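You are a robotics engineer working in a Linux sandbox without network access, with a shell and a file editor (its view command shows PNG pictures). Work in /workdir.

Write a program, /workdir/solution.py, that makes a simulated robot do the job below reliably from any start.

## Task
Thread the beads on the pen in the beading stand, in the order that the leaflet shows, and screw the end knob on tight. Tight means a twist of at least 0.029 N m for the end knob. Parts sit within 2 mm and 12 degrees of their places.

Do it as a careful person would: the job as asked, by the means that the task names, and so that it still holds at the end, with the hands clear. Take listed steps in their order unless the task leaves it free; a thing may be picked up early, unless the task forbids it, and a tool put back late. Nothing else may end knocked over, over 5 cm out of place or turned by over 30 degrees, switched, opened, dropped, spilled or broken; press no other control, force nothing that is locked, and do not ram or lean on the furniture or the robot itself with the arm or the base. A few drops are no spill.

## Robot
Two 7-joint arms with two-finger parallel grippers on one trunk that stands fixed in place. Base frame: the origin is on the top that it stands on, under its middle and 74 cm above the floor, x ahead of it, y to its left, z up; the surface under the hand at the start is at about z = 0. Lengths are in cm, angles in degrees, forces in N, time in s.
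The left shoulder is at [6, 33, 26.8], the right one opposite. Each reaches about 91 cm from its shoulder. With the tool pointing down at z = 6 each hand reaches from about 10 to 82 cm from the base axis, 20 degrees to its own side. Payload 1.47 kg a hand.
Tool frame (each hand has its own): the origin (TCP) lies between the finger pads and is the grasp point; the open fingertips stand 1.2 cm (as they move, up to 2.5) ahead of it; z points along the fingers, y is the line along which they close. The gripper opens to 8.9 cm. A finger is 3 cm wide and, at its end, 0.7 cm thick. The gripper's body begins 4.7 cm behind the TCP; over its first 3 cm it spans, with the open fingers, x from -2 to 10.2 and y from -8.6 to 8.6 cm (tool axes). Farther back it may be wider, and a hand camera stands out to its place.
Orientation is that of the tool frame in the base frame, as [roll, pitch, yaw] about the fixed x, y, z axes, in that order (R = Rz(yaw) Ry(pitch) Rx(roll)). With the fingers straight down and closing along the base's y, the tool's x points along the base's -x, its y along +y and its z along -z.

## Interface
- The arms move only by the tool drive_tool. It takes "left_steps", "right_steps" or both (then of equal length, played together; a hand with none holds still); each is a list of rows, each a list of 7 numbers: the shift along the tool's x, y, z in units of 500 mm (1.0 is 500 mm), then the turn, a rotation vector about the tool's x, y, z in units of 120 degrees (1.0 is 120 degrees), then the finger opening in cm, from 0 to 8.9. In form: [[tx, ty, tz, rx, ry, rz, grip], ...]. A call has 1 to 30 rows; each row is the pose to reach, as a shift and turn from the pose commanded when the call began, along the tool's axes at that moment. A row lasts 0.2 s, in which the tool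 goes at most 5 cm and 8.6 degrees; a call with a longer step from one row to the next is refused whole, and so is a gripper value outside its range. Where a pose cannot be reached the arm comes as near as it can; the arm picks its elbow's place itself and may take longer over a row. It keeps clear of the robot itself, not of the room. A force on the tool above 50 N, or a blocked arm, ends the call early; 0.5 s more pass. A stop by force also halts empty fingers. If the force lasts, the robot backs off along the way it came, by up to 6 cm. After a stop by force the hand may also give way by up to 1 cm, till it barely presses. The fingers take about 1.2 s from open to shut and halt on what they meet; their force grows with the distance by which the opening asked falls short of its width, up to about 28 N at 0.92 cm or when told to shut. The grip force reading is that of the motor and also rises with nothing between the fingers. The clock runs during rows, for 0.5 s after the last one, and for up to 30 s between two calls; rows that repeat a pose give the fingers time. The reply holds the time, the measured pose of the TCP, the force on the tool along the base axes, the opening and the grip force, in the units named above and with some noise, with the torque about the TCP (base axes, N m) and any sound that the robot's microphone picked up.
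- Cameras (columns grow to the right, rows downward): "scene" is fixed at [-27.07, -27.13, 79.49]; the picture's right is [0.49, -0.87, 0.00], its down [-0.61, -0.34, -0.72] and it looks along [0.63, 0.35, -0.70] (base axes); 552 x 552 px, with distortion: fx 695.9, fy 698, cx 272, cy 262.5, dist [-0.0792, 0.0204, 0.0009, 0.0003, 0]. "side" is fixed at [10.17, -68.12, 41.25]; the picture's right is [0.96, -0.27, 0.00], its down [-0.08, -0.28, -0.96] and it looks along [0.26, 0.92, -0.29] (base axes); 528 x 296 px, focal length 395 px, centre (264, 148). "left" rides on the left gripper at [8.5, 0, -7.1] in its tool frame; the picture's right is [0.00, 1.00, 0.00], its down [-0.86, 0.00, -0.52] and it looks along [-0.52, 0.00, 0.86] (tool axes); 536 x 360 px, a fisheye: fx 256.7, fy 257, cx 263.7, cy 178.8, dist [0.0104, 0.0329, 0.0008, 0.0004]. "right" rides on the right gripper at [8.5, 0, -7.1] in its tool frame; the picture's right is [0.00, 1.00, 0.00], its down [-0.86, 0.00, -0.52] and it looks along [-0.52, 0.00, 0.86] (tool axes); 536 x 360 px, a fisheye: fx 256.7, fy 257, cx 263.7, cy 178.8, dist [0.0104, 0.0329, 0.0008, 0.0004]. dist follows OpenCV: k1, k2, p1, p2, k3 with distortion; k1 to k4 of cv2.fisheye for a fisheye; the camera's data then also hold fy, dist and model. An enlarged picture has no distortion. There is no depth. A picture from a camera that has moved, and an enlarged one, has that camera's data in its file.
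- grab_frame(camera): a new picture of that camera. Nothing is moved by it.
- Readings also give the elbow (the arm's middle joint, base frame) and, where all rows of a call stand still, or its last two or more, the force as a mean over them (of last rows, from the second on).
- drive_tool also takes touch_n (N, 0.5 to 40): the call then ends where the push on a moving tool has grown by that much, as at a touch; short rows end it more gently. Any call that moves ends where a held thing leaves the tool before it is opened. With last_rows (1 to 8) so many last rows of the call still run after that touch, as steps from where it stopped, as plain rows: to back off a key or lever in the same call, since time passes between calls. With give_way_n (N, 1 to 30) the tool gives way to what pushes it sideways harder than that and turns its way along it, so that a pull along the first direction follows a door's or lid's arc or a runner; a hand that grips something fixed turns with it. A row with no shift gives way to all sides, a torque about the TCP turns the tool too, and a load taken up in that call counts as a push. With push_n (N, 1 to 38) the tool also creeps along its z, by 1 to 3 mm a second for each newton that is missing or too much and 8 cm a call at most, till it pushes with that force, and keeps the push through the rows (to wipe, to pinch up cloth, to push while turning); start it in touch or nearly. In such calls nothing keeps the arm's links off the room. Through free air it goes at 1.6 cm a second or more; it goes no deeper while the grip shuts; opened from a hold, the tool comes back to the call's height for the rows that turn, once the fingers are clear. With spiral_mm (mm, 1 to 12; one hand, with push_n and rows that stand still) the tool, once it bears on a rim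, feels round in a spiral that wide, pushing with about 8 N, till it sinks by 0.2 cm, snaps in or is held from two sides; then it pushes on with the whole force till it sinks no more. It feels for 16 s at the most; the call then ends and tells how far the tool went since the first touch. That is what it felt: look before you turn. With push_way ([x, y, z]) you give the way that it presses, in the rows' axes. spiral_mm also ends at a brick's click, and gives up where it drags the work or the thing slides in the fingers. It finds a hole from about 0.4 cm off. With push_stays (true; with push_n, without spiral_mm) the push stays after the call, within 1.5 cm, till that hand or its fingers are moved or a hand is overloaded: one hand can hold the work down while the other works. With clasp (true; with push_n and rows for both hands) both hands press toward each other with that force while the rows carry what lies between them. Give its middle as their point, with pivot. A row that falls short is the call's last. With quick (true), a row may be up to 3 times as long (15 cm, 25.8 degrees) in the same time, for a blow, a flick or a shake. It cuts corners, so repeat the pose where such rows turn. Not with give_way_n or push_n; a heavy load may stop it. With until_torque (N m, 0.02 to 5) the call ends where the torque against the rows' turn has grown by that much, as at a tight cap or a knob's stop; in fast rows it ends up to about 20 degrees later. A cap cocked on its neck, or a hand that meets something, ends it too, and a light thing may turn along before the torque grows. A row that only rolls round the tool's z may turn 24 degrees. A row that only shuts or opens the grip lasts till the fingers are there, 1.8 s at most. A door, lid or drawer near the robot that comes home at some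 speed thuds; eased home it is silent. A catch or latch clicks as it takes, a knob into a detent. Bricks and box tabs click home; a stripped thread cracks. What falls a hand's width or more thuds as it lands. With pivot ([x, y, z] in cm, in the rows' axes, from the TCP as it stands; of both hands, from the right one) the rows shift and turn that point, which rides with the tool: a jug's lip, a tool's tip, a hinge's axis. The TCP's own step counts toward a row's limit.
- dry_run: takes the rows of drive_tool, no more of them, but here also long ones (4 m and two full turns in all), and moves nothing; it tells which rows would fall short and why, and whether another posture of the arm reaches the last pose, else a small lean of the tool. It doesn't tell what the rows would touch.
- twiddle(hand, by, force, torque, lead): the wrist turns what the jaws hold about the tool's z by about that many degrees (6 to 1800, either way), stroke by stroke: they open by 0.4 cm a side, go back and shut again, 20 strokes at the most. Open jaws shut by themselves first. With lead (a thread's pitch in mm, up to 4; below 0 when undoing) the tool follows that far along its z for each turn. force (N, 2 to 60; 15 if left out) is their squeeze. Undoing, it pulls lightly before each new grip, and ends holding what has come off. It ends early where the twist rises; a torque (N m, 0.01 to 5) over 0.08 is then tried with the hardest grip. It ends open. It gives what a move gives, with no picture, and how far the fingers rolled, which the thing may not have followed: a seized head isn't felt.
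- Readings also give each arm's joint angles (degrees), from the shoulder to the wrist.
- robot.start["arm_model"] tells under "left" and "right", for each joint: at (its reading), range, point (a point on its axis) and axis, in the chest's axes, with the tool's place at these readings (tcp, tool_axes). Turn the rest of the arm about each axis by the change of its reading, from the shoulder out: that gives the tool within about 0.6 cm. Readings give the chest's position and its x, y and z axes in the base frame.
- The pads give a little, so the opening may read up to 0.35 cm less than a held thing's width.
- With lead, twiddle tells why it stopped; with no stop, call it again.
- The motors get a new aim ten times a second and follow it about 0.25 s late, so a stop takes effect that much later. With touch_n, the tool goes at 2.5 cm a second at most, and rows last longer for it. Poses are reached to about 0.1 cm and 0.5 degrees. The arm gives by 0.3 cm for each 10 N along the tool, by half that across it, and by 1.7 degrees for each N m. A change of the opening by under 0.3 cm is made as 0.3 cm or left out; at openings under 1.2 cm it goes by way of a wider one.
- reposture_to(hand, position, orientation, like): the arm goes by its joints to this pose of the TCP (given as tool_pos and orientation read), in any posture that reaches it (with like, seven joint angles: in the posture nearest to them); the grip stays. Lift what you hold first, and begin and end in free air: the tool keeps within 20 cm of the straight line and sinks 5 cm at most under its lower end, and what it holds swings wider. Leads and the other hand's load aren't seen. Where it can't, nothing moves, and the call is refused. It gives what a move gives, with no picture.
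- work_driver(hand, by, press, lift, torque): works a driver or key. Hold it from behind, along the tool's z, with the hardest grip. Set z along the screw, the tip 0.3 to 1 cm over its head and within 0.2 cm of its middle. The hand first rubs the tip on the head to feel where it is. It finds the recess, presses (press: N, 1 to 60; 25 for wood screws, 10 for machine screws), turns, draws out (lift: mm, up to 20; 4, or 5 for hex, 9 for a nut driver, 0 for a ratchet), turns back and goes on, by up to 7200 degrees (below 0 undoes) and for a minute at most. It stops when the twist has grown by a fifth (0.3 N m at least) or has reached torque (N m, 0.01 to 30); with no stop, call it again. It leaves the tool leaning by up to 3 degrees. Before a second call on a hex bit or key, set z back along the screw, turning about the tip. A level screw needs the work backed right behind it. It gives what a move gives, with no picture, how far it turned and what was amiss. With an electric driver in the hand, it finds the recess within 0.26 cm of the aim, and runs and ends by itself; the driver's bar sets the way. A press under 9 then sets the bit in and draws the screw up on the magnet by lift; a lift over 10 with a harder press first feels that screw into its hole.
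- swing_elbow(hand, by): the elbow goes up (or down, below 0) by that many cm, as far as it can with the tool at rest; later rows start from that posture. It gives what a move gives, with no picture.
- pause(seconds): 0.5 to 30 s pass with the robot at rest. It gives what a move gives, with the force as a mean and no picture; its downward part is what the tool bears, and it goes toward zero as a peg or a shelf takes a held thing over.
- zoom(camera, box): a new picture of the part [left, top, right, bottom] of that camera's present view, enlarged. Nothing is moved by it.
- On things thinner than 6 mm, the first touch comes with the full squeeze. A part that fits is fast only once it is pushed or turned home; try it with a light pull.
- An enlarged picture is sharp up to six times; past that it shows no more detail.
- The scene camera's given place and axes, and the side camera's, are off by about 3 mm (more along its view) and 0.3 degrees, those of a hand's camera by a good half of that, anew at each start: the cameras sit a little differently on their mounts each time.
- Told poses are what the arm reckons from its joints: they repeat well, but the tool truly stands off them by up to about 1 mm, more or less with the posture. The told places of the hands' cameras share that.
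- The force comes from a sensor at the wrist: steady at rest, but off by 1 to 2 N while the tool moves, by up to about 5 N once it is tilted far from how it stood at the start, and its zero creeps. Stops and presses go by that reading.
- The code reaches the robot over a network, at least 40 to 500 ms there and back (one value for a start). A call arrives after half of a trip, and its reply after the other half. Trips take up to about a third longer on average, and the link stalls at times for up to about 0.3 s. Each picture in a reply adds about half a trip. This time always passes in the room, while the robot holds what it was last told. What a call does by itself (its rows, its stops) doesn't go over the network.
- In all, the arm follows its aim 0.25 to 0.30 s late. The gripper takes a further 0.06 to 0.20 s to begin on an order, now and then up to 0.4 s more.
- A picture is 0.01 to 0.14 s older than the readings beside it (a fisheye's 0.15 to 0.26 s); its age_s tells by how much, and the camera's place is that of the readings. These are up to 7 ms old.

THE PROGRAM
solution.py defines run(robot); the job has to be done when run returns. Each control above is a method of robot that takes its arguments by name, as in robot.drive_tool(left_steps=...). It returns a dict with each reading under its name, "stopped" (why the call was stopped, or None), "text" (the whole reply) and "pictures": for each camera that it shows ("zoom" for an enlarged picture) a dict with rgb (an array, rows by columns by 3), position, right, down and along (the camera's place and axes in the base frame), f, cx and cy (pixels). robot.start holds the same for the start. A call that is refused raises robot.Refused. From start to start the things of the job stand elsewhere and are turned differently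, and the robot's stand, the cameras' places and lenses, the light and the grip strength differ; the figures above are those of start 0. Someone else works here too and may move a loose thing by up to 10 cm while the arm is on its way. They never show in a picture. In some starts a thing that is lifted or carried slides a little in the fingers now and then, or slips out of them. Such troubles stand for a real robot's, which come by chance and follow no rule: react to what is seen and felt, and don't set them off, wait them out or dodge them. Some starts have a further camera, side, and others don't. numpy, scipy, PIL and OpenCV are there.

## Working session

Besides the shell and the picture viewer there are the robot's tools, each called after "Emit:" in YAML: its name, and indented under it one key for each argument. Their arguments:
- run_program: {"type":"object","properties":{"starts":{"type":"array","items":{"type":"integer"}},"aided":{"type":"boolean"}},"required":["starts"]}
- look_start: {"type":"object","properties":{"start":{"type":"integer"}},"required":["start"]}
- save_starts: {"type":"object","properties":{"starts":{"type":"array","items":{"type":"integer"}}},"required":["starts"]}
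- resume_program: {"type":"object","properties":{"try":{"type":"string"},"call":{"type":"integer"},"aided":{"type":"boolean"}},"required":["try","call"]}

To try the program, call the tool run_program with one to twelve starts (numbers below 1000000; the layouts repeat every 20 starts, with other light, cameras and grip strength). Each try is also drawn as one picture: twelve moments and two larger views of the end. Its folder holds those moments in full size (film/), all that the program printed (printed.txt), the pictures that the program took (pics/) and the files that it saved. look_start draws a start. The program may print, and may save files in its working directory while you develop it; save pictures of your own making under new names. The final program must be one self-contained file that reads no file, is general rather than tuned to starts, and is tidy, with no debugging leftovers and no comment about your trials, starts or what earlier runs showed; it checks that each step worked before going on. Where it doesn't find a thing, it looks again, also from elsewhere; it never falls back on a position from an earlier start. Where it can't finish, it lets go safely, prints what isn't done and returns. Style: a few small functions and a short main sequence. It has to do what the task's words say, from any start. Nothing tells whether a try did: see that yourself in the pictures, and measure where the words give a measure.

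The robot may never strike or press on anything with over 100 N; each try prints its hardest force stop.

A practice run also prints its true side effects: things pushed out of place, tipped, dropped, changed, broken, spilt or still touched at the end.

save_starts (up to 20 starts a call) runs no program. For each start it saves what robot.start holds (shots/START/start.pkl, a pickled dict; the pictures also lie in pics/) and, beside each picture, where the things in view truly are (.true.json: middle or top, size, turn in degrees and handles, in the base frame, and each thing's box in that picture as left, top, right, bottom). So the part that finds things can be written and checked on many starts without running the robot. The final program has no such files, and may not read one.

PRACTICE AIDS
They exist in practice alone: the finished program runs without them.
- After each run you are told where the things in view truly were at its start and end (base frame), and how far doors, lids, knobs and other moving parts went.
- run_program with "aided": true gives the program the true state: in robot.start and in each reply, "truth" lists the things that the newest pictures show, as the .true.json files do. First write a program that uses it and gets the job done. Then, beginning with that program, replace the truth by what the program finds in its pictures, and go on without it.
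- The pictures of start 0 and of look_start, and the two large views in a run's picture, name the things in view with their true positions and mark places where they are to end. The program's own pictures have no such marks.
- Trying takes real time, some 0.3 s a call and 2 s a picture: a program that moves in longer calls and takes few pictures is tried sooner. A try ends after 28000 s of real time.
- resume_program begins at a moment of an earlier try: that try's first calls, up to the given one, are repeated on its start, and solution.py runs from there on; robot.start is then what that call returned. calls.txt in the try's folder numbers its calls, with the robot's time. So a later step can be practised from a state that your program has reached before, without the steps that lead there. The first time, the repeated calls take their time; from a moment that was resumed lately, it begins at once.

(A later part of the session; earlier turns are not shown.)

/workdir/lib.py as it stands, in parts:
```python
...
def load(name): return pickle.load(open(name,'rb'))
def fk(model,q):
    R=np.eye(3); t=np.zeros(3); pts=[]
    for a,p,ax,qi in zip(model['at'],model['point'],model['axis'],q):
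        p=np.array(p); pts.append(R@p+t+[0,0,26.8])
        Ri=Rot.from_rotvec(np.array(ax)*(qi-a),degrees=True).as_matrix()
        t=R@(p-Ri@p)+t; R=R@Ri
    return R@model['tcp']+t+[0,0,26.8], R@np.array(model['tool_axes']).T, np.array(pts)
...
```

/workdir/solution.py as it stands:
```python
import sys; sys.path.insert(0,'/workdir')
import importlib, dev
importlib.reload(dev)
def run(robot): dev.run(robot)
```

Emit:
run_program:
  starts: [42,52,57,44]
  aided: true

```text
start 42: the program ran to its end; ended at 1391 s after 841 calls; force stops 0; side effects: none; picture: runs/020_start42/film.png
truly, at the start (base frame, cm): beadable pen middle [28.0, 27.5, 9.2], turned -90.0 degrees; disc bead middle [24.4, 0.4, 2.6], turned 59.0 degrees; spacer bead middle [26.8, 13.6, 2.5], turned 59.0 degrees; disc bead middle [18.3, -0.9, 2.6], turned 59.0 degrees; spacer bead middle [24.7, 10.0, 2.5], turned 59.0 degrees; glitter ball bead middle [28.6, 7.7, 3.1], turned 59.0 degrees; spacer bead middle [22.5, 6.4, 2.5], turned 59.0 degrees; disc bead middle [20.1, -6.8, 2.6], turned 59.0 degrees; spacer bead middle [20.4, 2.8, 2.5], turned 59.0 degrees; disc bead middle [16.1, -4.5, 2.6], turned 59.0 degrees; end knob middle [30.8, 11.3, 2.9], turned 59.0 degrees; beading leaflet middle [55.5, 20.4, 13.3], turned -82.0 degrees; beading stand middle [28.0, 27.5, 2.6], turned -90.0 degrees; barrel bead middle [26.5, 4.0, 2.9], turned 59.0 degrees; folded purple t-shirt middle [48.0, -23.0, 3.1], turned -89.0 degrees; barrel bead middle [22.2, -3.2, 2.9], turned 59.0 degrees
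truly, at the end (base frame, cm): beadable pen middle [27.8, 27.8, 9.2], turned -98.0 degrees; disc bead middle [27.9, 27.9, 9.8], turned 59.0 degrees; disc bead middle [27.8, 27.9, 11.0], turned 106.0 degrees; glitter ball bead middle [27.9, 27.9, 12.8], turned 59.0 degrees; disc bead middle [27.9, 27.9, 14.6], turned 61.0 degrees; disc bead middle [27.9, 27.9, 15.8], turned 91.0 degrees; end knob middle [27.8, 27.9, 16.9], turned -24.0 degrees; barrel bead middle [26.4, 4.1, 2.9], turned 60.0 degrees; bead board middle [23.4, 3.4, 1.3], turned -120.0 degrees; barrel bead middle [22.2, -3.2, 2.9], turned 60.0 degrees; beading stand middle [27.8, 27.8, 2.6], turned -96.0 degrees; beading leaflet middle [55.5, 20.4, 13.3], turned -82.0 degrees
Stopped: the end knob could not be picked up. Not done: end knob.

start 52: the program ran to its end; ended at 1246 s after 842 calls; force stops 0; side effects: none; picture: runs/020_start52/film.png
truly, at the start (base frame, cm): beadable pen middle [23.0, 7.5, 9.2], turned -90.0 degrees; disc bead middle [25.1, -17.8, 2.6], turned 80.0 degrees; spacer bead middle [22.9, -4.5, 2.5], turned 80.0 degrees; disc bead middle [19.9, -21.1, 2.6], turned 80.0 degrees; spacer bead middle [22.1, -8.7, 2.5], turned 80.0 degrees; glitter ball bead middle [26.7, -9.5, 3.1], turned 80.0 degrees; spacer bead middle [21.4, -12.8, 2.5], turned 80.0 degrees; disc bead middle [23.6, -26.0, 2.6], turned 80.0 degrees; spacer bead middle [20.6, -16.9, 2.5], turned 80.0 degrees; disc bead middle [19.1, -25.2, 2.6], turned 80.0 degrees; end knob middle [27.4, -5.4, 2.9], turned 80.0 degrees; beading leaflet middle [47.4, -6.3, 13.3], turned -95.0 degrees; barrel bead middle [25.9, -13.6, 2.9], turned 80.0 degrees; folded purple t-shirt middle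 [43.0, -43.0, 3.1], turned -89.0 degrees; barrel bead middle [24.4, -21.9, 2.9], turned 80.0 degrees; folded purple t-shirt middle [44.0, -42.6, 1.0], turned -91.0 degrees
truly, at the end (base frame, cm): beadable pen middle [23.0, 7.5, 9.2], turned -98.0 degrees; disc bead middle [22.9, 7.5, 9.8], turned 99.0 degrees; disc bead middle [22.9, 7.5, 11.0], turned 92.0 degrees; spacer bead middle [23.0, 7.5, 14.0], turned 84.0 degrees; glitter ball bead middle [23.0, 7.5, 12.8], turned 83.0 degrees; disc bead middle [22.9, 7.6, 14.6], turned -3.0 degrees; spacer bead middle [22.9, 7.6, 15.2], turned 85.0 degrees; disc bead middle [22.9, 7.5, 15.8], turned 0.0 degrees; end knob middle [23.0, 7.6, 16.9], turned -8.0 degrees; barrel bead middle [24.6, -21.8, 2.9], turned 79.0 degrees; barrel bead middle [26.2, -13.5, 2.9], turned 79.0 degrees; bead board middle [23.5, -15.1, 1.3], turned -101.0 degrees; beading leaflet middle [47.4, -6.3, 13.3], turned -95.0 degrees; beading stand middle [23.0, 7.5, 2.6], turned -92.0 degrees
Stopped: the end knob could not be picked up. Not done: end knob.

start 57: the program ran to its end; ended at 583 s after 327 calls; force stops 0; side effects: none; picture: runs/020_start57/film.png
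truly, at the start (base frame, cm): beadable pen middle [13.0, 17.5, 9.2], turned -90.0 degrees; disc bead middle [19.8, -7.7, 2.6], turned 75.0 degrees; spacer bead middle [18.6, 5.7, 2.5], turned 75.0 degrees; disc bead middle [14.2, -10.5, 2.6], turned 75.0 degrees; spacer bead middle [17.5, 1.6, 2.5], turned 75.0 degrees; glitter ball bead middle [21.9, 0.4, 3.1], turned 75.0 degrees; spacer bead middle [16.4, -2.4, 2.5], turned 75.0 degrees; disc bead middle [17.6, -15.8, 2.6], turned 75.0 degrees; spacer bead middle [15.3, -6.5, 2.5], turned 75.0 degrees; disc bead middle [13.1, -14.6, 2.6], turned 75.0 degrees; end knob middle [23.0, 4.5, 2.9], turned 75.0 degrees; folded purple t-shirt middle [33.0, -33.0, 3.1], turned -89.0 degrees; folded purple t-shirt middle [34.0, -32.6, 1.0], turned -91.0 degrees; beading leaflet middle [42.0, 19.3, 13.3], turned -87.0 degrees; barrel bead middle [18.7, -11.7, 2.9], turned 75.0 degrees; barrel bead middle [20.8, -3.6, 2.9], turned 75.0 degrees
truly, at the end (base frame, cm): beadable pen middle [13.0, 17.5, 9.2], turned -90.0 degrees; disc bead middle [13.0, 17.5, 9.8], turned -2.0 degrees; disc bead middle [13.0, 17.5, 11.0], turned -39.0 degrees; spacer bead middle [13.0, 17.5, 11.6], turned 107.0 degrees; glitter ball bead middle [13.0, 17.5, 12.8], turned -9.0 degrees; disc bead middle [13.0, 17.5, 14.6], turned 4.0 degrees; spacer bead middle [13.0, 17.4, 15.2], turned 38.0 degrees; disc bead middle [13.1, -14.6, 2.6], turned 75.0 degrees; end knob middle [23.0, 4.5, 2.9], turned 75.0 degrees; barrel bead middle [20.8, -3.6, 2.9], turned 75.0 degrees; barrel bead middle [18.6, -11.7, 2.9], turned 75.0 degrees; bead board middle [18.0, -5.0, 1.3], turned -105.0 degrees; beading leaflet middle [42.0, 19.3, 13.3], turned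 -87.0 degrees; beading stand middle [13.0, 17.5, 2.6], turned -90.0 degrees; purple t-shirt middle [32.3, 58.9, 3.4], its own corners (two of the hem, then the upper outer ends) [[30.8, 54.5, 0.1], [30.4, 60.0, 0.1], [30.4, 68.8, 0.1], [37.4, 54.4, 0.1]], the middle of its top edge [32.5, 61.9, 5.7], 19% lying open
Stopped: the red disc could not be picked up. Not done: red disc, end knob.

start 44: the program ran to its end; ended at 1407 s after 890 calls; force stops 0; side effects: none; picture: runs/020_start44/film.png
truly, at the start (base frame, cm): beadable pen middle [18.0, 27.5, 9.2], turned -90.0 degrees; disc bead middle [18.0, 1.7, 2.6], turned 60.0 degrees; spacer bead middle [20.3, 14.9, 2.5], turned 60.0 degrees; disc bead middle [11.9, 0.4, 2.6], turned 60.0 degrees; spacer bead middle [18.2, 11.3, 2.5], turned 60.0 degrees; glitter ball bead middle [22.2, 9.0, 3.1], turned 60.0 degrees; spacer bead middle [16.1, 7.6, 2.5], turned 60.0 degrees; disc bead middle [13.8, -5.6, 2.6], turned 60.0 degrees; spacer bead middle [14.0, 4.0, 2.5], turned 60.0 degrees; disc bead middle [9.8, -3.3, 2.6], turned 60.0 degrees; end knob middle [24.3, 12.6, 2.9], turned 60.0 degrees; beading leaflet middle [46.4, 15.6, 13.3], turned -90.0 degrees; folded purple t-shirt middle [38.0, -23.0, 3.1], turned -89.0 degrees; folded purple t-shirt middle [39.0, -22.6, 1.0], turned -91.0 degrees; barrel bead middle [20.1, 5.3, 2.9], turned 60.0 degrees; beading stand middle [18.0, 27.5, 2.6], turned -90.0 degrees
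truly, at the end (base frame, cm): beadable pen middle [18.0, 27.5, 9.2], turned -91.0 degrees; disc bead middle [18.0, 27.4, 9.8], turned 25.0 degrees; spacer bead middle [18.0, 27.4, 10.4], turned 36.0 degrees; disc bead middle [18.1, 27.5, 11.0], turned 25.0 degrees; spacer bead middle [18.0, 27.5, 11.6], turned 13.0 degrees; glitter ball bead middle [18.1, 27.4, 12.8], turned -31.0 degrees; spacer bead middle [18.1, 27.4, 14.0], turned -32.0 degrees; disc bead middle [18.1, 27.4, 14.6], turned 68.0 degrees; spacer bead middle [18.1, 27.4, 15.2], turned 23.0 degrees; disc bead middle [18.1, 27.4, 15.8], turned 24.0 degrees; end knob middle [18.0, 27.5, 16.9], turned -66.0 degrees; barrel bead middle [20.1, 5.3, 2.9], turned 60.0 degrees; barrel bead middle [15.9, -2.0, 2.9], turned 60.0 degrees; bead board middle [17.1, 4.6, 1.3], turned -120.0 degrees; beading leaflet middle [46.4, 15.6, 13.3], turned -90.0 degrees; beading stand middle [18.0, 27.5, 2.6], turned -91.0 degrees
Stopped: the end knob could not be picked up. Not done: end knob.
```

```bash
cd /workdir; for s in 42 52 44; do L=runs/020_start$s/log.txt; echo == $s; sed -n '/screw_down>/,/screw_down  /p' $L | grep "STOP\|twist\|free_y\|screw" | cut -c1-190 | head -24; tail -1 $L; done
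```

```text
== 42
screw_down>  [28.07 27.89 16.96] 
  free_yaws  [28.07 27.89 19.2 ]  = (159.790 -20.210)
    #376 drive r t711.1 [28.07, 27.8, 19.17] [179.9, 0.1, 143.0] F [0.8, -0.4, 0.8] Tz -0.01 op 1.24 j [ 92  42 -36  69  24  76 -85] STOP stopped in row 4 (right hand): the torque grew by th
  twist -0.008
  twist 0.0
    #390 drive r t729.6 [28.04, 27.84, 19.24] [-179.9, 0.1, 147.6] F [0.8, -0.6, 0.8] Tz -0.01 op 1.28 j [ 92  43 -35  69  24  76 -89] STOP stopped in row 3 (right hand): the torque grew by 
  twist -0.002
  twist 0.0
    #404 drive r t747.9 [28.12, 27.89, 19.21] [-180.0, 0.1, 150.7] F [0.9, -0.5, 0.6] Tz -0.03 op 1.32 j [ 91  42 -34  68  22  76 -92] STOP stopped in row 3 (right hand): the torque grew by 
  twist -0.01
  twist 0.0
    #418 drive r t766.1 [28.03, 27.9, 19.18] [180.0, 0.2, 154.6] F [0.4, -0.2, 1.1] Tz 0.02 op 1.24 j [ 89  42 -31  69  20  75 -95] STOP stopped in row 2 (right hand): the torque grew by the
  twist 0.018
  twist 0.01
    #432 drive r t784.0 [28.09, 27.9, 19.19] [-179.9, 0.2, 155.8] F [0.1, -0.3, 0.7] Tz 0.0 op 1.2 j [ 89  42 -31  68  20  75 -96] STOP stopped in row 2 (right hand): the torque grew by the 
  twist -0.01
  twist 0.0
    #446 drive r t802.1 [28.04, 27.88, 19.17] [-179.8, 0.2, 152.2] F [0.3, 0.0, 0.7] Tz 0.01 op 1.24 j [ 89  42 -30  68  20  75 -92] STOP stopped in row 3 (right hand): the torque grew by th
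  twist 0.006
  twist 0.0
    #460 drive r t820.4 [28.09, 27.89, 19.26] [-180.0, -0.1, 149.3] F [0.7, -0.4, 0.6] Tz -0.02 op 1.24 j [ 88  41 -29  69  20  75 -89] STOP stopped in row 3 (right hand): the torque grew by
  twist -0.01
  twist 0.0
    #474 drive r t839.0 [28.15, 27.8, 19.22] [-179.9, -0.2, 145.8] F [0.9, 0.0, 0.6] Tz 0.0 op 1.24 j [ 87  41 -28  69  19  75 -85] STOP stopped in row 3 (right hand): the torque grew by the
END calls 841 pics 98 real 1431
== 52
screw_down>  [23.01  7.56 17.15] 
  free_yaws  [23.01  7.56 19.2 ]  = (33.864 -146.136)
    #375 drive l t635.1 [23.02, 7.55, 19.22] [179.6, -0.1, 1.0] F [0.0, -0.5, -0.3] Tz -0.01 op 1.22 j [-68  48 131 149 -36  71  89] STOP stopped in row 4 (left hand): the torque grew by the
  twist -0.006
  twist -0.004
    #389 drive l t651.9 [22.99, 7.53, 19.17] [180.0, 0.0, 28.9] F [0.1, -0.3, -0.3] Tz 0.01 op 1.29 j [-73  44 135 149 -32  68 113] STOP stopped in row 2 (left hand): the torque grew by the 
  twist 0.01
  twist -0.002
    #403 drive l t667.7 [23.0, 7.52, 19.16] [-180.0, 0.0, 28.1] F [0.2, -0.4, -0.5] Tz -0.01 op 1.22 j [-72  44 134 149 -32  68 113] STOP stopped in row 3 (left hand): the torque grew by the
  twist -0.004
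  twist -0.004
    #417 drive l t683.9 [22.99, 7.54, 19.18] [179.9, 0.0, 19.4] F [-0.1, -0.2, -0.3] Tz 0.0 op 1.19 j [-70  46 133 149 -34  69 106] STOP stopped in row 3 (left hand): the torque grew by the 
  twist -0.004
  twist -0.002
    #431 drive l t700.2 [23.01, 7.53, 19.18] [179.9, 0.1, 14.2] F [-0.1, -0.1, -0.1] Tz -0.01 op 1.22 j [-69  47 132 149 -35  70 101] STOP stopped in row 3 (left hand): the torque grew by th
  twist -0.006
  twist -0.006
    #445 drive l t716.6 [23.0, 7.53, 19.17] [179.9, 0.1, 29.8] F [-0.1, 0.0, -0.4] Tz 0.0 op 1.29 j [-72  45 134 149 -33  69 115] STOP stopped in row 2 (left hand): the torque grew by the am
  twist 0.0
  twist 0.0
    #459 drive l t732.8 [23.02, 7.55, 19.19] [-180.0, 0.1, 12.7] F [0.2, -0.3, -0.1] Tz -0.01 op 1.22 j [-68  48 131 149 -36  71 101] STOP stopped in row 4 (left hand): the torque grew by th
  twist -0.008
  twist -0.008
    #473 drive l t749.2 [23.04, 7.54, 19.16] [180.0, 0.1, 26.5] F [-0.1, 0.0, 0.1] Tz -0.01 op 1.29 j [-70  46 133 149 -34  70 112] STOP stopped in row 3 (left hand): the torque grew by the 
END calls 842 pics 100 real 1310
== 44
screw_down>  [17.98 27.45 17.12] 
  free_yaws  [17.98 27.45 19.2 ]  = (18.811 -71.189)
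    #411 drive r t729.2 [17.97, 27.4, 19.25] [-179.9, 0.3, -4.3] F [-0.4, -0.1, 0.2] Tz 0.02 op 1.24 j [ 62  32  22  82 -12  69  90] STOP stopped in row 4 (right hand): the torque grew by th
  twist 0.012
  twist 0.014
    #425 drive r t747.6 [17.97, 27.48, 19.2] [-179.8, 0.2, 11.8] F [-0.4, 0.0, 0.2] Tz 0.02 op 1.32 j [ 61  32  24  81 -13  69  75] STOP stopped in row 3 (right hand): the torque grew by the
  twist 0.022
  twist 0.026
    #439 drive r t765.3 [17.98, 27.48, 19.19] [-179.8, 0.1, 12.9] F [-0.2, -0.1, -0.1] Tz 0.05 op 1.27 j [ 61  32  24  81 -13  69  74] STOP stopped in row 3 (right hand): the torque grew by 
  twist 0.044
  twist 0.02
    #453 drive r t782.9 [17.99, 27.42, 19.17] [-179.8, 0.2, 15.7] F [-0.4, 0.0, 0.1] Tz 0.02 op 1.24 j [ 61  32  24  82 -13  69  71] STOP stopped in row 2 (right hand): the torque grew by th
  twist 0.016
  twist 0.018
    #467 drive r t800.5 [18.01, 27.44, 19.17] [-179.8, 0.2, 14.0] F [-0.3, -0.1, -0.2] Tz 0.01 op 1.24 j [ 61  32  24  82 -13  69  72] STOP stopped in row 2 (right hand): the torque grew by 
  twist 0.022
  twist 0.02
    #481 drive r t818.0 [17.95, 27.43, 19.2] [-179.7, 0.2, 8.8] F [-0.5, -0.1, -0.2] Tz 0.02 op 1.24 j [ 62  32  23  82 -12  69  77] STOP stopped in row 3 (right hand): the torque grew by th
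  twist 0.028
  twist 0.02
    #495 drive r t835.6 [18.0, 27.42, 19.18] [-179.8, -0.1, 6.1] F [-0.9, -0.1, -0.3] Tz 0.02 op 1.24 j [ 62  32  22  82 -12  69  80] STOP stopped in row 3 (right hand): the torque grew by t
  twist 0.02
  twist 0.026
    #509 drive r t853.8 [17.94, 27.46, 19.19] [-179.8, -0.2, 3.0] F [-0.3, -0.3, -0.3] Tz 0.04 op 1.24 j [ 63  32  21  82 -12  69  83] STOP stopped in row 3 (right hand): the torque grew by 
END calls 890 pics 98 real 1489
```

```bash
cd /workdir && L=runs/020_start57/log.txt; sed -n '/pick>  red/,$p' $L | grep -v "match_out\|likeness" | cut -c1-210 | head -50
```

```text
pick>  red disc 
    #244 drive r t406.3 [13.05, 17.5, 21.1] [180.0, -0.3, -23.0] F [-0.1, -0.3, 0.1] Tz 0.02 op 2.83 j [-29 -37  96 107  38  73  78]  
    #245 drive r t407.5 [13.06, 17.47, 23.96] [-179.9, 0.4, -22.6] F [0.1, -0.5, -0.1] Tz 0.02 op 2.83 j [-28 -35  93 104  36  76  79]  
    #246 drive r t410.1 [29.97, 3.07, 41.05] [180.0, -0.1, -0.3] F [0.1, -0.3, 0.0] Tz 0.01 op 2.83 j [-18 -17  62  94  15  95  44]  
    pic z/065_survey ()
    pic z/066_likely_places ([18.  -5.   0.4] 90)
  likely_places  red disc  = ([ 13.13 -14.48   2.58] [22.88  4.63  2.58] [ 17.98 -15.26   2.58])
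    #250 drive r t415.3 [13.25, -14.61, 24.04] [180.0, -0.1, 69.3] F [0.3, 0.0, 0.1] Tz 0.01 op 2.83 j [ 30 -68  25 157  23  89 -30]  
  hover  [ 13.13 -14.48   4.  ]  = True
    #251 drive r t422.6 [13.08, -14.6, 9.03] [180.0, 0.2, 68.8] F [0.0, 0.0, -0.1] Tz 0.02 op 2.83 j [ 49 -54  29 179  28  55 -19]  
    pic z/067_inspect ([ 13.13 -14.48   2.58] 45)
  inspect  red disc [ 13.13 -14.48   2.58] = [ 13.05 -14.58   2.58]
    #253 drive r t424.7 [13.05, -14.56, 6.98] [180.0, 0.2, 68.8] F [-0.1, -0.1, 0.3] Tz 0.02 op 2.83 j [ 54 -47  25 181  25  46 -15]  
    #254 drive r t425.7 [13.06, -14.55, 7.0] [180.0, 0.1, 68.8] F [0.0, -0.3, 0.3] Tz 0.02 op 2.83 j [ 54 -47  25 181  25  46 -15]  
    #255 drive r t427.6 [12.97, -14.54, 23.94] [179.7, -0.1, 69.3] F [0.0, -0.1, -0.3] Tz 0.02 op 2.83 j [ 48 -63  15 158  13  84 -16]  
    #257 drive r t430.0 [23.0, 4.61, 23.96] [-179.8, 0.0, 65.8] F [-0.2, -0.4, -0.2] Tz 0.02 op 2.83 j [ 38 -13  26 127   6  65  -5]  
  hover  [22.88  4.63  4.  ]  = True
    #258 drive r t437.0 [22.79, 4.61, 9.08] [-179.8, 0.0, 65.8] F [-0.1, -0.3, 0.3] Tz 0.02 op 2.83 j [ 37   2  29 140  -2  38   1]  
    pic z/068_inspect ([22.88  4.63  2.58] 45)
  inspect  red disc [22.88  4.63  2.58] = None
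    #260 drive r t439.3 [22.81, 4.64, 23.96] [179.8, 0.0, 65.7] F [0.3, -0.2, -0.1] Tz 0.02 op 2.83 j [ 37 -13  27 127   6  64  -5]  
    #262 drive r t441.8 [17.95, -15.21, 24.01] [-179.9, 0.0, 56.3] F [0.0, -0.1, 0.0] Tz 0.02 op 2.83 j [ 39 -57  12 156  11  80 -12]  
  hover  [ 17.98 -15.26   4.  ]  = True
    #263 drive r t448.7 [18.03, -15.39, 8.99] [-179.9, 0.2, 55.8] F [0.2, 0.0, 0.2] Tz 0.03 op 2.83 j [ 42 -45  19 177  18  48 -12]  
    pic z/069_inspect ([ 17.98 -15.26   2.58] 45)
  inspect  red disc [ 17.98 -15.26   2.58] = None
    #265 drive r t451.1 [17.93, -15.36, 24.03] [179.8, -0.2, 55.8] F [-0.1, -0.3, 0.0] Tz 0.02 op 2.83 j [ 39 -58  12 157  10  80 -12]  
    #266 drive r t455.0 [26.0, -6.95, 40.02] [180.0, -0.2, -29.8] F [0.0, -0.2, 0.2] Tz 0.02 op 2.83 j [  7 -33  30 114  16  96  64]  
    pic z/070_survey ()
    pic z/071_likely_places ([18.  -5.   0.4] 90)
  likely_places  red disc  = ([ 13.17 -14.52   2.58] [22.99  4.68  2.58] [22.18  0.15  2.58])
    #270 drive r t460.9 [13.1, -14.5, 24.03] [-180.0, 0.1, 68.6] F [0.0, -0.3, 0.4] Tz 0.02 op 2.83 j [ 48 -62  15 158  13  84 -15]  
  hover  [ 13.17 -14.52   4.  ]  = True
    #271 drive r t467.9 [13.11, -14.49, 8.95] [-180.0, 0.1, 68.6] F [0.0, -0.2, 0.4] Tz 0.02 op 2.83 j [ 53 -52  23 179  23  53 -15]  
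    pic z/072_inspect ([ 13.17 -14.52   2.58] 45)
  inspect  red disc [ 13.17 -14.52   2.58] = [ 13.05 -14.57   2.58]
    #273 drive r t469.6 [13.09, -14.54, 7.07] [-180.0, 0.1, 69.1] F [-0.3, 0.1, 0.4] Tz 0.01 op 2.83 j [ 54 -47  24 181  25  46 -16]  
    #274 drive r t470.8 [13.08, -14.54, 6.87] [-180.0, 0.1, 69.1] F [0.0, -0.2, 0.0] Tz 0.02 op 2.83 j [ 54 -46  24 181  25  46 -16]  
    #275 drive r t472.8 [13.08, -14.67, 23.97] [180.0, -0.5, 68.6] F [-0.2, -0.1, -0.2] Tz 0.01 op 2.83 j [ 48 -63  14 158  13  84 -15]  
    #277 drive r t475.2 [22.97, 4.73, 23.89] [-179.7, 0.2, 65.9] F [-0.4, -0.2, 0.3] Tz 0.02 op 2.83 j [ 38 -12  26 127   6  65  -5]  
  hover  [22.99  4.68  4.  ]  = True
    #278 drive r t482.1 [22.98, 4.69, 9.02] [-180.0, -0.1, 65.9] F [-0.3, -0.1, 0.4] Tz 0.03 op 2.83 j [ 37   3  28 140  -2  38   1]  
    pic z/073_inspect ([22.99  4.68  2.58] 45)
  inspect  red disc [22.99  4.68  2.58] = None
    #280 drive r t484.4 [23.0, 4.75, 24.02] [179.8, 0.1, 65.4] F [-0.2, -0.1, 0.1] Tz 0.01 op 2.83 j [ 37 -12  27 126   6  65  -5]  
    #282 drive r t486.0 [22.14, 0.1, 24.01] [-179.8, -0.1, 64.1] F [0.1, -0.3, 0.0] Tz 0.02 op 2.83 j [ 38 -22  24 135  10  66  -9]  
  hover  [22.18  0.15  4.  ]  = True
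    #283 drive r t493.0 [22.15, 0.11, 8.99] [179.8, 0.2, 64.2] F [-0.2, -0.2, 0.2] Tz 0.02 op 2.83 j [ 36  -6  29 148   4  37  -3]  
    pic z/074_inspect ([22.18  0.15  2.58] 45)
  inspect  red disc [22.18  0.15  2.58] = None
```

```bash
cd /workdir && for s in 42 52 44; do L=runs/020_start$s/log.txt; echo == $s; grep twist $L | awk '{printf "%s%s",$2,(NR%2?"/":"  ")}'; echo; grep "find_tip  " $L | sed 's/.*= //' | tr '\n' ' '; echo; done; grep -l twiddle runs/*/calls.txt; python - <<'EOF'
from lib import *
s=load('shots/0/start.pkl'); m=s['arm_model']['right']
for j4 in (140,150,160,170,175,181):
    p,R,pts=fk(m,[0,0,0,j4,0,0,0]); print(j4,np.linalg.norm(pts[5]-pts[1]),np.linalg.norm(pts[5]-p),pts[1],pts[3],pts[5],p)
p,R,pts=fk(m,[54,-47,25,181,25,46,-15]); print(p,pts)
EOF
```

```text
== 42
-0.008/0.0  -0.002/0.0  -0.01/0.0  0.018/0.01  -0.01/0.0  0.006/0.0  -0.01/0.0  0.0/0.0  -0.016/0.0  -0.006/0.0  0.012/-0.01  0.0/0.0  0.02/0.0  0.0/0.0  -0.014/0.01  -0.002/0.0  -0.01/0.002  0.01/0.0  -0.01/0.0  0.0/0.0  0.0/0.004  0.0/0.0  0.004/0.0  0.0/0.0  0.0/0.0  0.0/0.0  0.002/0.006  0.0/0.0  
[27.97 27.5  17.18] [27.78 27.51 17.02] [27.86 27.57 16.98] [27.92 27.61 16.93] [28.03 27.77 16.7 ] [28.07 27.86 16.96] [28.05 27.75 16.82] [28.03 27.81 16.81] [28.06 27.88 16.92] [28.02 27.86 16.9 ] [28.01 27.86 16.92] [28.07 27.89 16.96] 
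== 52
-0.006/-0.004  0.01/-0.002  -0.004/-0.004  -0.004/-0.002  -0.006/-0.006  0.0/0.0  -0.008/-0.008  -0.008/-0.008  -0.002/0.0  0.0/0.0  -0.004/0.0  0.0/0.0  -0.006/0.0  -0.004/-0.004  0.022/0.0  0.02/-0.002  0.002/-0.002  -0.004/-0.008  0.0/0.002  0.0/0.0  0.0/-0.002  0.0/0.0  0.002/0.002  0.002/0.0  0.01/0.002  0.002/0.004  0.0/0.002  0.0/-0.002  
[22.87  7.59 16.42] [23.09  7.72 16.49] [23.05  7.6  17.01] [23.05  7.56 16.9 ] [23.08  7.58 16.93] [23.04  7.58 16.89] [23.04  7.55 16.97] [23.09  7.56 16.96] [22.96  7.71 16.89] [23.08  7.58 17.17] [23.07  7.53 17.18] [23.01  7.56 17.15] 
== 44
0.012/0.014  0.022/0.026  0.044/0.02  0.016/0.018  0.022/0.02  0.028/0.02  0.02/0.026  0.026/0.028  0.026/0.03  0.03/0.028  0.012/0.01  0.02/0.016  0.02/0.024  0.028/0.014  0.022/0.022  0.012/0.012  0.016/0.018  0.02/0.02  0.02/0.028  0.024/0.02  0.018/0.02  0.008/0.01  0.016/0.02  0.014/0.01  0.0/0.002  0.012/0.014  0.01/0.012  0.02/0.018  0.01/0.01  
[18.03 27.39 17.14] [18.1  27.51 17.17] [17.99 27.47 16.95] [17.98 27.49 16.95] [18.01 27.47 16.93] [18.05 27.49 16.98] [18.03 27.45 17.02] [17.96 27.47 16.84] [18.01 27.45 16.98] [18.01 27.45 16.94] [18.04 27.47 17.02] [17.98 27.45 17.12] 
runs/007_start0/calls.txt
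runs/008_start0/calls.txt
140 34.169423218003615 25.821248432310036 [  6.  -33.   26.8] [ 11.25 -33.    56.11] [ 39.21 -33.    34.85] [ 60.89 -32.99  20.82]
150 29.303358473911103 25.82124843231005 [  6.  -33.   26.8] [ 11.25 -33.    56.11] [ 35.09 -33.    30.32] [ 54.01 -32.99  12.74]
160 24.25189899999219 25.82124843231004 [  6.  -33.   26.8] [ 11.25 -33.    56.11] [ 30.25 -33.    26.57] [ 45.83 -32.99   5.97]
170 19.08328858445971 25.821248432310053 [  6.  -33.   26.8] [ 11.25 -33.    56.11] [ 24.83 -33.    23.72] [ 36.6  -32.99   0.73]
175 16.48709643786711 25.821248432310046 [  6.  -33.   26.8] [ 11.25 -33.    56.11] [ 21.96 -33.    22.66] [ 31.67 -32.99  -1.27]
181 13.402602562115735 25.82124843231005 [  6.  -33.   26.8] [ 11.25 -33.    56.11] [ 18.4  -33.    21.72] [ 25.56 -32.99  -3.09]
[ 13.07 -14.63   6.89] [[  6.   -33.    26.8 ]
 [  6.   -33.    26.8 ]
 [ -6.59 -50.34  46.78]
 [ -6.49 -46.41  50.27]
 [  8.45 -20.71  31.56]
 [  8.45 -20.71  31.56]
 [ 12.99 -14.6   21.87]]
```

```bash
cd /workdir && L=runs/020_start42/log.txt; grep -n "set_on_rod>\|STOP\|find_tip  " $L | head -50 | cut -c1-200; for r in 005 006 007; do grep -i -m6 "twiddle\|stroke" runs/${r}_start0/log.txt runs/${r}_start0/printed.txt 2>/dev/null | cut -c1-400; done
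```

```text
31:  find_tip   = [27.97 27.5  17.18]
39:  find_tip   70.067 = [27.78 27.51 17.02]
71:set_on_rod>  green disc 1.415 13.200 
79:  find_tip   = [27.86 27.57 16.98]
122:set_on_rod>  gold spacer 1.590 13.200 
130:  find_tip   = [27.92 27.61 16.93]
173:set_on_rod>  blue disc 1.435 13.200 
181:  find_tip   = [28.03 27.77 16.7 ]
186:    #105 drive r t181.8 [28.11, 27.87, 13.23] [179.8, 0.1, 70.0] F [-0.1, -0.5, 0.4] Tz 0.0 op 1.4 j [68 40  2 75 -2 65  1] STOP stopped in row 22 (right hand): the force on the tool changed by as
224:set_on_rod>  gold spacer 1.620 13.950 
232:  find_tip   = [28.07 27.86 16.96]
237:    #132 drive r t227.4 [28.15, 27.96, 14.93] [180.0, 0.0, 70.0] F [-0.5, -0.8, -0.2] Tz 0.0 op 1.2 j [70 40  1 74  0 67  0] STOP stopped in row 18 (right hand): the force on the tool changed by a
275:set_on_rod>  pink ball 0.990 14.450 
283:  find_tip   = [28.05 27.75 16.82]
326:set_on_rod>  gold spacer 1.600 16.230 
334:  find_tip   = [28.03 27.81 16.81]
377:set_on_rod>  purple disc 1.395 16.730 
385:  find_tip   = [28.06 27.88 16.92]
428:set_on_rod>  gold spacer 1.600 17.480 
436:  find_tip   = [28.02 27.86 16.9 ]
479:set_on_rod>  red disc 1.425 17.980 
487:  find_tip   = [28.01 27.86 16.92]
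544:set_on_rod>  end knob 1.970 inf 
552:  find_tip   = [28.07 27.89 16.96]
557:    #299 drive r t506.7 [28.18, 28.1, 19.47] [-180.0, -0.2, 69.9] F [0.6, -0.3, 0.7] Tz 0.01 op 1.32 j [ 98  47 -48  67  34  79 -16] STOP stopped in row 5 (right hand): the force on the tool chang
625:    #376 drive r t711.1 [28.07, 27.8, 19.17] [179.9, 0.1, 143.0] F [0.8, -0.4, 0.8] Tz -0.01 op 1.24 j [ 92  42 -36  69  24  76 -85] STOP stopped in row 4 (right hand): the torque grew by the amou
641:    #390 drive r t729.6 [28.04, 27.84, 19.24] [-179.9, 0.1, 147.6] F [0.8, -0.6, 0.8] Tz -0.01 op 1.28 j [ 92  43 -35  69  24  76 -89] STOP stopped in row 3 (right hand): the torque grew by the am
657:    #404 drive r t747.9 [28.12, 27.89, 19.21] [-180.0, 0.1, 150.7] F [0.9, -0.5, 0.6] Tz -0.03 op 1.32 j [ 91  42 -34  68  22  76 -92] STOP stopped in row 3 (right hand): the torque grew by the am
673:    #418 drive r t766.1 [28.03, 27.9, 19.18] [180.0, 0.2, 154.6] F [0.4, -0.2, 1.1] Tz 0.02 op 1.24 j [ 89  42 -31  69  20  75 -95] STOP stopped in row 2 (right hand): the torque grew by the amoun
689:    #432 drive r t784.0 [28.09, 27.9, 19.19] [-179.9, 0.2, 155.8] F [0.1, -0.3, 0.7] Tz 0.0 op 1.2 j [ 89  42 -31  68  20  75 -96] STOP stopped in row 2 (right hand): the torque grew by the amount
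705:    #446 drive r t802.1 [28.04, 27.88, 19.17] [-179.8, 0.2, 152.2] F [0.3, 0.0, 0.7] Tz 0.01 op 1.24 j [ 89  42 -30  68  20  75 -92] STOP stopped in row 3 (right hand): the torque grew by the amou
721:    #460 drive r t820.4 [28.09, 27.89, 19.26] [-180.0, -0.1, 149.3] F [0.7, -0.4, 0.6] Tz -0.02 op 1.24 j [ 88  41 -29  69  20  75 -89] STOP stopped in row 3 (right hand): the torque grew by the a
737:    #474 drive r t839.0 [28.15, 27.8, 19.22] [-179.9, -0.2, 145.8] F [0.9, 0.0, 0.6] Tz 0.0 op 1.24 j [ 87  41 -28  69  19  75 -85] STOP stopped in row 3 (right hand): the torque grew by the amoun
753:    #488 drive r t857.5 [28.04, 27.9, 19.19] [-179.9, -0.1, 152.6] F [0.5, -0.6, 0.9] Tz -0.03 op 1.24 j [ 86  40 -25  69  17  74 -91] STOP stopped in row 3 (right hand): the torque grew by the am
769:    #502 drive r t876.0 [28.04, 27.83, 19.18] [-179.8, 0.0, 145.4] F [0.0, -0.3, 0.4] Tz -0.01 op 1.2 j [ 86  40 -24  69  16  74 -84] STOP stopped in row 3 (right hand): the torque grew by the amo
785:    #516 drive r t894.8 [28.07, 27.93, 19.22] [-179.8, 0.0, 139.9] F [-0.1, -0.2, 0.4] Tz 0.01 op 1.24 j [ 86  41 -26  68  17  75 -78] STOP stopped in row 3 (right hand): the torque grew by the am
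801:    #530 drive r t913.0 [28.03, 27.82, 19.23] [179.9, 0.1, 155.6] F [0.5, 0.0, 0.5] Tz 0.0 op 1.28 j [ 84  39 -21  70  14  73 -92] STOP stopped in row 2 (right hand): the torque grew by the amount
817:    #544 drive r t931.4 [28.04, 27.88, 19.21] [180.0, 0.1, 139.3] F [0.5, -0.4, 0.4] Tz 0.02 op 1.24 j [ 84  40 -23  69  15  74 -77] STOP stopped in row 3 (right hand): the torque grew by the amou
833:    #558 drive r t950.0 [28.08, 27.85, 19.18] [-180.0, 0.0, 156.3] F [0.5, -0.1, 0.6] Tz 0.0 op 1.32 j [ 82  39 -18  69  12  73 -92] STOP stopped in row 2 (right hand): the torque grew by the amou
849:    #572 drive r t968.1 [28.11, 27.86, 19.16] [-179.9, 0.1, 152.2] F [0.4, -0.8, 0.3] Tz -0.03 op 1.24 j [ 81  39 -17  69  11  73 -88] STOP stopped in row 3 (right hand): the torque grew by the am
865:    #586 drive r t986.6 [28.0, 27.85, 19.22] [-179.8, 0.1, 143.4] F [0.3, -0.2, 0.6] Tz 0.0 op 1.2 j [ 81  39 -17  69  11  74 -79] STOP stopped in row 4 (right hand): the torque grew by the amount
881:    #600 drive r t1005.2 [28.0, 27.86, 19.23] [179.8, 0.1, 151.6] F [0.4, -0.3, 0.9] Tz -0.02 op 1.28 j [ 80  38 -14  70   9  73 -86] STOP stopped in row 3 (right hand): the torque grew by the amo
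897:    #614 drive r t1023.5 [28.06, 27.91, 19.18] [180.0, 0.2, 141.2] F [0.5, -0.4, 0.6] Tz 0.01 op 1.24 j [ 80  39 -15  69   9  73 -76] STOP stopped in row 3 (right hand): the torque grew by the amo
913:    #628 drive r t1042.3 [28.03, 27.87, 19.2] [180.0, -0.2, 151.2] F [0.1, -0.3, 0.9] Tz -0.01 op 1.28 j [ 77  38 -11  70   7  73 -85] STOP stopped in row 3 (right hand): the torque grew by the am
929:    #642 drive r t1060.8 [28.01, 27.94, 19.21] [-179.9, -0.2, 139.6] F [-0.1, 0.2, 0.7] Tz 0.0 op 1.2 j [ 77  38 -11  69   7  73 -73] STOP stopped in row 4 (right hand): the torque grew by the amo
945:    #656 drive r t1079.5 [28.1, 27.82, 19.17] [-179.8, -0.1, 151.7] F [0.5, -0.2, 0.7] Tz 0.0 op 1.28 j [ 75  38  -7  69   5  73 -84] STOP stopped in row 3 (right hand): the torque grew by the amo
961:    #670 drive r t1097.9 [28.05, 27.87, 19.18] [-179.8, -0.1, 151.1] F [0.4, 0.2, 0.8] Tz 0.01 op 1.28 j [ 74  38  -6  69   4  73 -83] STOP stopped in row 3 (right hand): the torque grew by the am
977:    #684 drive r t1116.0 [28.15, 27.9, 19.23] [-180.0, 0.0, 152.2] F [0.2, 0.0, 0.7] Tz 0.01 op 1.32 j [ 73  38  -5  69   3  73 -84] STOP stopped in row 3 (right hand): the torque grew by the amou
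993:    #698 drive r t1134.3 [28.02, 27.92, 19.2] [-179.9, 0.0, 153.9] F [0.4, 0.1, 0.9] Tz 0.0 op 1.32 j [ 72  38  -4  69   2  73 -85] STOP stopped in row 3 (right hand): the torque grew by the amoun
1009:    #712 drive r t1152.3 [28.1, 27.84, 19.16] [-179.9, -0.1, 154.7] F [0.2, 0.1, 0.6] Tz 0.0 op 1.32 j [ 72  38  -2  69   2  73 -86] STOP stopped in row 2 (right hand): the torque grew by the amo
runs/007_start0/log.txt:right twiddle -> [23.   22.49 19.15] [180.0, 0.3, -0.3] F [0.4, -0.3, 0.8] T [0.05, 0.06, 0.0] op 1.96 0.1 t 259.4  [('fingers rolled', 360.0), ('strokes', 3)]
runs/007_start0/log.txt:strokes: 3
runs/007_start0/log.txt:right twiddle -> [23.01 22.42 19.04] [179.9, 0.4, -0.8] F [0.5, -0.4, 1.1] T [0.06, 0.07, 0.0] op 1.96 0.1 t 286.9  [('fingers rolled', 360.0), ('strokes', 3)]
runs/007_start0/log.txt:strokes: 3
runs/007_start0/log.txt:right twiddle -> [23.12 22.47 19.  ] [179.5, 0.8, -1.0] F [0.5, 0.0, 0.9] T [0.01, 0.07, -0.01] op 1.96 0.1 t 314.6  [('fingers rolled', 360.0), ('strokes', 3)]
runs/007_start0/log.txt:strokes: 3
```

```bash
cd /workdir && grep -n -i "twiddle\|TRUE\|stopped\|ANG" runs/007_start0/log.txt | cut -c1-260 | tail -22; echo; grep -i "twiddle\|TRUE\|ANG" runs/008_start0/log.txt | cut -c1-230 | head -64; grep -n twiddle runs/00[78]_start0/solution.py
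```

```text
164:right go [23.   22.44 18.8 ] -> [23.01 22.45 19.23] [180.0, -0.1, 0.1] F [0.5, -0.3, 1.4] T [0.11, -0.01, 0.0] op 1.26 27.8 t 231.9 stopped in row 12 (right hand): the force on the tool changed by as much as was asked; the commanded pose now lies on the ro
165:right twiddle -> [23.   22.49 19.15] [180.0, 0.3, -0.3] F [0.4, -0.3, 0.8] T [0.05, 0.06, 0.0] op 1.96 0.1 t 259.4  [('fingers rolled', 360.0), ('strokes', 3)]
172:right_joint angles: [48.1, 25.7, 30.3, 92.6, -13.6, 65.5, 81.9]
178:right twiddle -> [23.01 22.42 19.04] [179.9, 0.4, -0.8] F [0.5, -0.4, 1.1] T [0.06, 0.07, 0.0] op 1.96 0.1 t 286.9  [('fingers rolled', 360.0), ('strokes', 3)]
185:right_joint angles: [53.1, 24.7, 23.9, 92.7, -10.4, 65.0, 80.3]
191:right twiddle -> [23.12 22.47 19.  ] [179.5, 0.8, -1.0] F [0.5, 0.0, 0.9] T [0.01, 0.07, -0.01] op 1.96 0.1 t 314.6  [('fingers rolled', 360.0), ('strokes', 3)]
198:right_joint angles: [55.7, 24.9, 20.7, 91.9, -8.7, 65.7, 79.3]
204:right twiddle -> [23.19 22.41 18.86] [179.6, 0.9, -1.1] F [0.6, -0.3, 1.0] T [0.05, 0.1, -0.01] op 1.96 0.1 t 342.3  [('fingers rolled', 360.0), ('strokes', 3)]
211:right_joint angles: [56.9, 24.6, 19.0, 92.2, -7.7, 65.2, 78.7]
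217:right twiddle -> [23.16 22.47 18.82] [179.4, 1.0, -1.5] F [0.4, -0.5, 0.6] T [0.08, 0.06, -0.01] op 1.96 0.0 t 369.9  [('fingers rolled', 360.0), ('strokes', 3)]
224:right_joint angles: [57.7, 24.8, 18.1, 91.9, -7.3, 65.4, 78.8]
230:right twiddle -> [23.25 22.52 18.72] [179.2, 1.1, -1.1] F [0.5, -0.4, 1.1] T [0.07, 0.09, -0.01] op 1.96 0.1 t 397.9  [('fingers rolled', 360.0), ('strokes', 3)]
237:right_joint angles: [58.1, 25.1, 17.6, 91.4, -7.1, 65.8, 78.3]
243:right twiddle -> [23.17 22.47 18.67] [179.5, 1.4, 2.4] F [0.1, -0.6, 0.8] T [0.09, 0.02, 0.0] op 1.96 0.0 t 412.9 the twist at the wrist rose to the torque asked for [('fingers rolled', 51.0), ('strokes', 2)]
248:right_joint angles: [57.4, 25.0, 18.3, 91.8, -7.1, 65.4, 74.8]
254:stopped: the twist at the wrist rose to the torque asked for

ANG 5 [0.07, 0.08, 0.01] [0.08, 0.1, 0.01] [0.4, 0.2, 3.7] [] [('beadable ', -96.0), ('end knob', 107.0), ('beading s', -90.0)]
ANG 10 [0.1, 0.04, 0.01] [0.12, 0.08, 0.01] [0.2, -0.6, 3.5] [] [('beadable ', -96.0), ('end knob', 103.0), ('beading s', -90.0)]
ANG 15 [0.05, 0.05, 0.01] [0.06, 0.04, 0.01] [0.1, -0.3, 3.9] [] [('beadable ', -97.0), ('end knob', 98.0), ('beading s', -90.0)]
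TRUE [('beadable ', -96.0, [23.0, 22.5, 9.2]), ('end knob', 98.0, [23.0, 22.5, 16.9]), ('beading s', -90.0, [23.0, 22.5, 2.6])]
ANG 20 [0.08, 0.12, 0.01] [0.06, 0.08, 0.0] [-0.2, -0.2, 3.8] [] [('beadable ', -97.0), ('end knob', 92.0), ('beading s', -90.0)]
ANG 25 [0.07, -0.01, 0.01] [0.08, 0.02, 0.0] [-0.1, -0.6, 4.0] [] [('beadable ', -97.0), ('end knob', 88.0), ('beading s', -90.0)]
ANG 30 [0.01, 0.04, 0.02] [0.04, 0.03, 0.01] [0.0, -0.3, 3.8] [] [('beadable ', -97.0), ('end knob', 83.0), ('beading s', -90.0)]
TRUE [('beadable ', -97.0, [23.0, 22.5, 9.2]), ('end knob', 83.0, [23.0, 22.5, 16.9]), ('beading s', -90.0, [23.0, 22.5, 2.6])]
ANG 35 [0.08, 0.03, 0.01] [0.09, 0.03, 0.01] [-0.1, -0.4, 3.5] [] [('beadable ', -97.0), ('end knob', 78.0), ('beading s', -90.0)]
ANG 40 [0.04, 0.04, 0.02] [0.03, 0.06, 0.01] [0.2, 0.0, 4.3] [] [('beadable ', -97.0), ('end knob', 77.0), ('beading s', -90.0)]
ANG 45 [0.09, 0.05, -0.01] [0.07, 0.02, 0.0] [0.0, -0.2, 3.7] [] [('beadable ', -96.0), ('end knob', 79.0), ('beading s', -90.0)]
TRUE [('beadable ', -96.0, [23.0, 22.5, 9.2]), ('end knob', 79.0, [23.1, 22.5, 16.9]), ('beading s', -90.0, [23.0, 22.5, 2.6])]
ANG 50 [0.11, 0.06, 0.01] [0.11, 0.09, 0.01] [0.5, -0.3, 3.9] [] [('beadable ', -97.0), ('end knob', 76.0), ('beading s', -90.0)]
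ANG 55 [0.06, 0.07, 0.01] [0.05, 0.05, 0.01] [0.1, -0.1, 3.8] [] [('beadable ', -97.0), ('end knob', 71.0), ('beading s', -90.0)]
ANG 60 [0.03, 0.02, 0.02] [0.09, 0.05, 0.01] [0.4, -0.4, 3.8] [] [('beadable ', -98.0), ('end knob', 66.0), ('beading s', -90.0)]
TRUE [('beadable ', -98.0, [23.0, 22.5, 9.2]), ('end knob', 66.0, [23.0, 22.5, 16.9]), ('beading s', -90.0, [23.0, 22.5, 2.6])]
ANG 65 [0.06, 0.03, 0.03] [0.05, 0.07, 0.03] [0.2, -0.1, 3.8] [] [('beadable ', -98.0), ('end knob', 61.0), ('beading s', -90.0)]
ANG 70 [0.02, 0.09, 0.03] [0.01, 0.06, 0.02] [0.3, 0.2, 4.3] [] [('beadable ', -99.0), ('end knob', 56.0), ('beading s', -90.0)]
ANG 75 [0.08, 0.04, 0.02] [0.11, 0.05, 0.01] [0.2, -0.4, 4.1] [] [('beadable ', -99.0), ('end knob', 52.0), ('beading s', -90.0)]
TRUE [('beadable ', -99.0, [23.0, 22.5, 9.2]), ('end knob', 52.0, [23.0, 22.5, 16.9]), ('beading s', -90.0, [23.0, 22.5, 2.6])]
ANG 80 [0.13, 0.11, 0.03] [0.07, 0.09, 0.02] [0.1, 0.4, 4.1] [] [('beadable ', -100.0), ('end knob', 47.0), ('beading s', -90.0)]
ANG 85 [0.1, 0.07, 0.03] [0.12, 0.05, 0.03] [0.5, -0.4, 4.4] [] [('beadable ', -101.0), ('end knob', 42.0), ('beading s', -90.0)]
ANG 90 [0.13, 0.08, 0.04] [0.18, 0.09, 0.02] [0.0, 0.6, 3.9] [] [('beadable ', -102.0), ('end knob', 37.0), ('beading s', -90.0)]
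TRUE [('beadable ', -101.0, [23.0, 22.5, 9.2]), ('end knob', 37.0, [23.0, 22.4, 16.9]), ('beading s', -90.0, [23.0, 22.5, 2.6])]
ANG 95 [0.07, 0.09, 0.05] [0.1, 0.1, 0.03] [0.3, 0.1, 4.5] [] [('beadable ', -102.0), ('end knob', 33.0), ('beading s', -90.0)]
ANG 100 [0.11, 0.05, 0.03] [0.07, 0.12, 0.02] [0.6, 0.2, 4.4] [] [('beadable ', -103.0), ('end knob', 28.0), ('beading s', -90.0)]
ANG 105 [0.1, 0.12, 0.05] [0.13, 0.1, 0.04] [-0.1, 0.9, 3.9] [] [('beadable ', -103.0), ('end knob', 23.0), ('beading s', -90.0)]
TRUE [('beadable ', -103.0, [23.0, 22.5, 9.2]), ('end knob', 23.0, [23.0, 22.4, 16.9]), ('beading s', -90.0, [23.0, 22.5, 2.6])]
ANG 110 [0.09, 0.1, 0.05] [0.08, 0.1, 0.04] [0.4, 0.4, 4.2] [] [('beadable ', -104.0), ('end knob', 19.0), ('beading s', -90.0)]
ANG 115 [0.1, 0.07, 0.05] [0.1, 0.09, 0.04] [0.4, 0.3, 4.4] [] [('beadable ', -105.0), ('end knob', 14.0), ('beading s', -90.0)]
ANG 120 [0.1, 0.08, 0.07] [0.13, 0.12, 0.06] [0.1, 1.2, 3.6] [] [('beadable ', -106.0), ('end knob', 9.0), ('beading s', -90.0)]
TRUE [('beadable ', -105.0, [23.0, 22.5, 9.2]), ('end knob', 9.0, [23.0, 22.4, 16.9]), ('beading s', -90.0, [23.0, 22.5, 2.6])]
ANG 125 [0.12, 0.08, 0.05] [0.1, 0.05, 0.04] [-0.2, 0.7, 4.1] [] [('beadable ', -107.0), ('end knob', 5.0), ('beading s', -90.0)]
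ANG 130 [0.11, 0.06, 0.06] [0.08, 0.06, 0.06] [0.9, 1.4, 4.1] [] [('beadable ', -108.0), ('end knob', 0.0), ('beading s', -91.0)]
ANG 135 [0.08, 0.11, 0.06] [0.07, 0.11, 0.06] [0.8, 0.9, 4.0] [] [('beadable ', -109.0), ('end knob', -5.0), ('beading s', -91.0)]
TRUE [('beadable ', -108.0, [23.0, 22.4, 9.2]), ('end knob', -5.0, [23.0, 22.4, 16.9]), ('beading s', -91.0, [23.0, 22.5, 2.6])]
ANG 140 [0.02, 0.15, 0.07] [0.02, 0.1, 0.05] [0.5, 1.2, 4.2] [] [('beadable ', -111.0), ('end knob', -10.0), ('beading s', -91.0)]
ANG 145 [0.1, 0.04, 0.07] [0.08, 0.09, 0.06] [2.2, 0.6, 3.9] [] [('beadable ', -113.0), ('end knob', -14.0), ('beading s', -93.0)]
ANG 150 [0.07, 0.1, 0.08] [0.08, 0.04, 0.07] [1.7, -1.1, 3.9] [] [('beadable ', -115.0), ('end knob', -19.0), ('beading s', -94.0)]
TRUE [('beadable ', -114.0, [23.1, 22.3, 9.2]), ('end knob', -19.0, [23.1, 22.3, 16.9]), ('beading s', -94.0, [23.1, 22.3, 2.6])]
left_joint angles: [53.4, -50.4, -40.3, 113.4, -31.3, 106.5, -164.9]
right_joint angles: [69.0, 22.8, 4.8, 93.6, -2.4, 63.6, 164.6]
runs/007_start0/solution.py:26:        R.last=robot.twiddle(hand='right',by=360,lead=0.45,torque=0.04,force=15); R.say('twiddle'); log(R.last['text'][-400:])
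```

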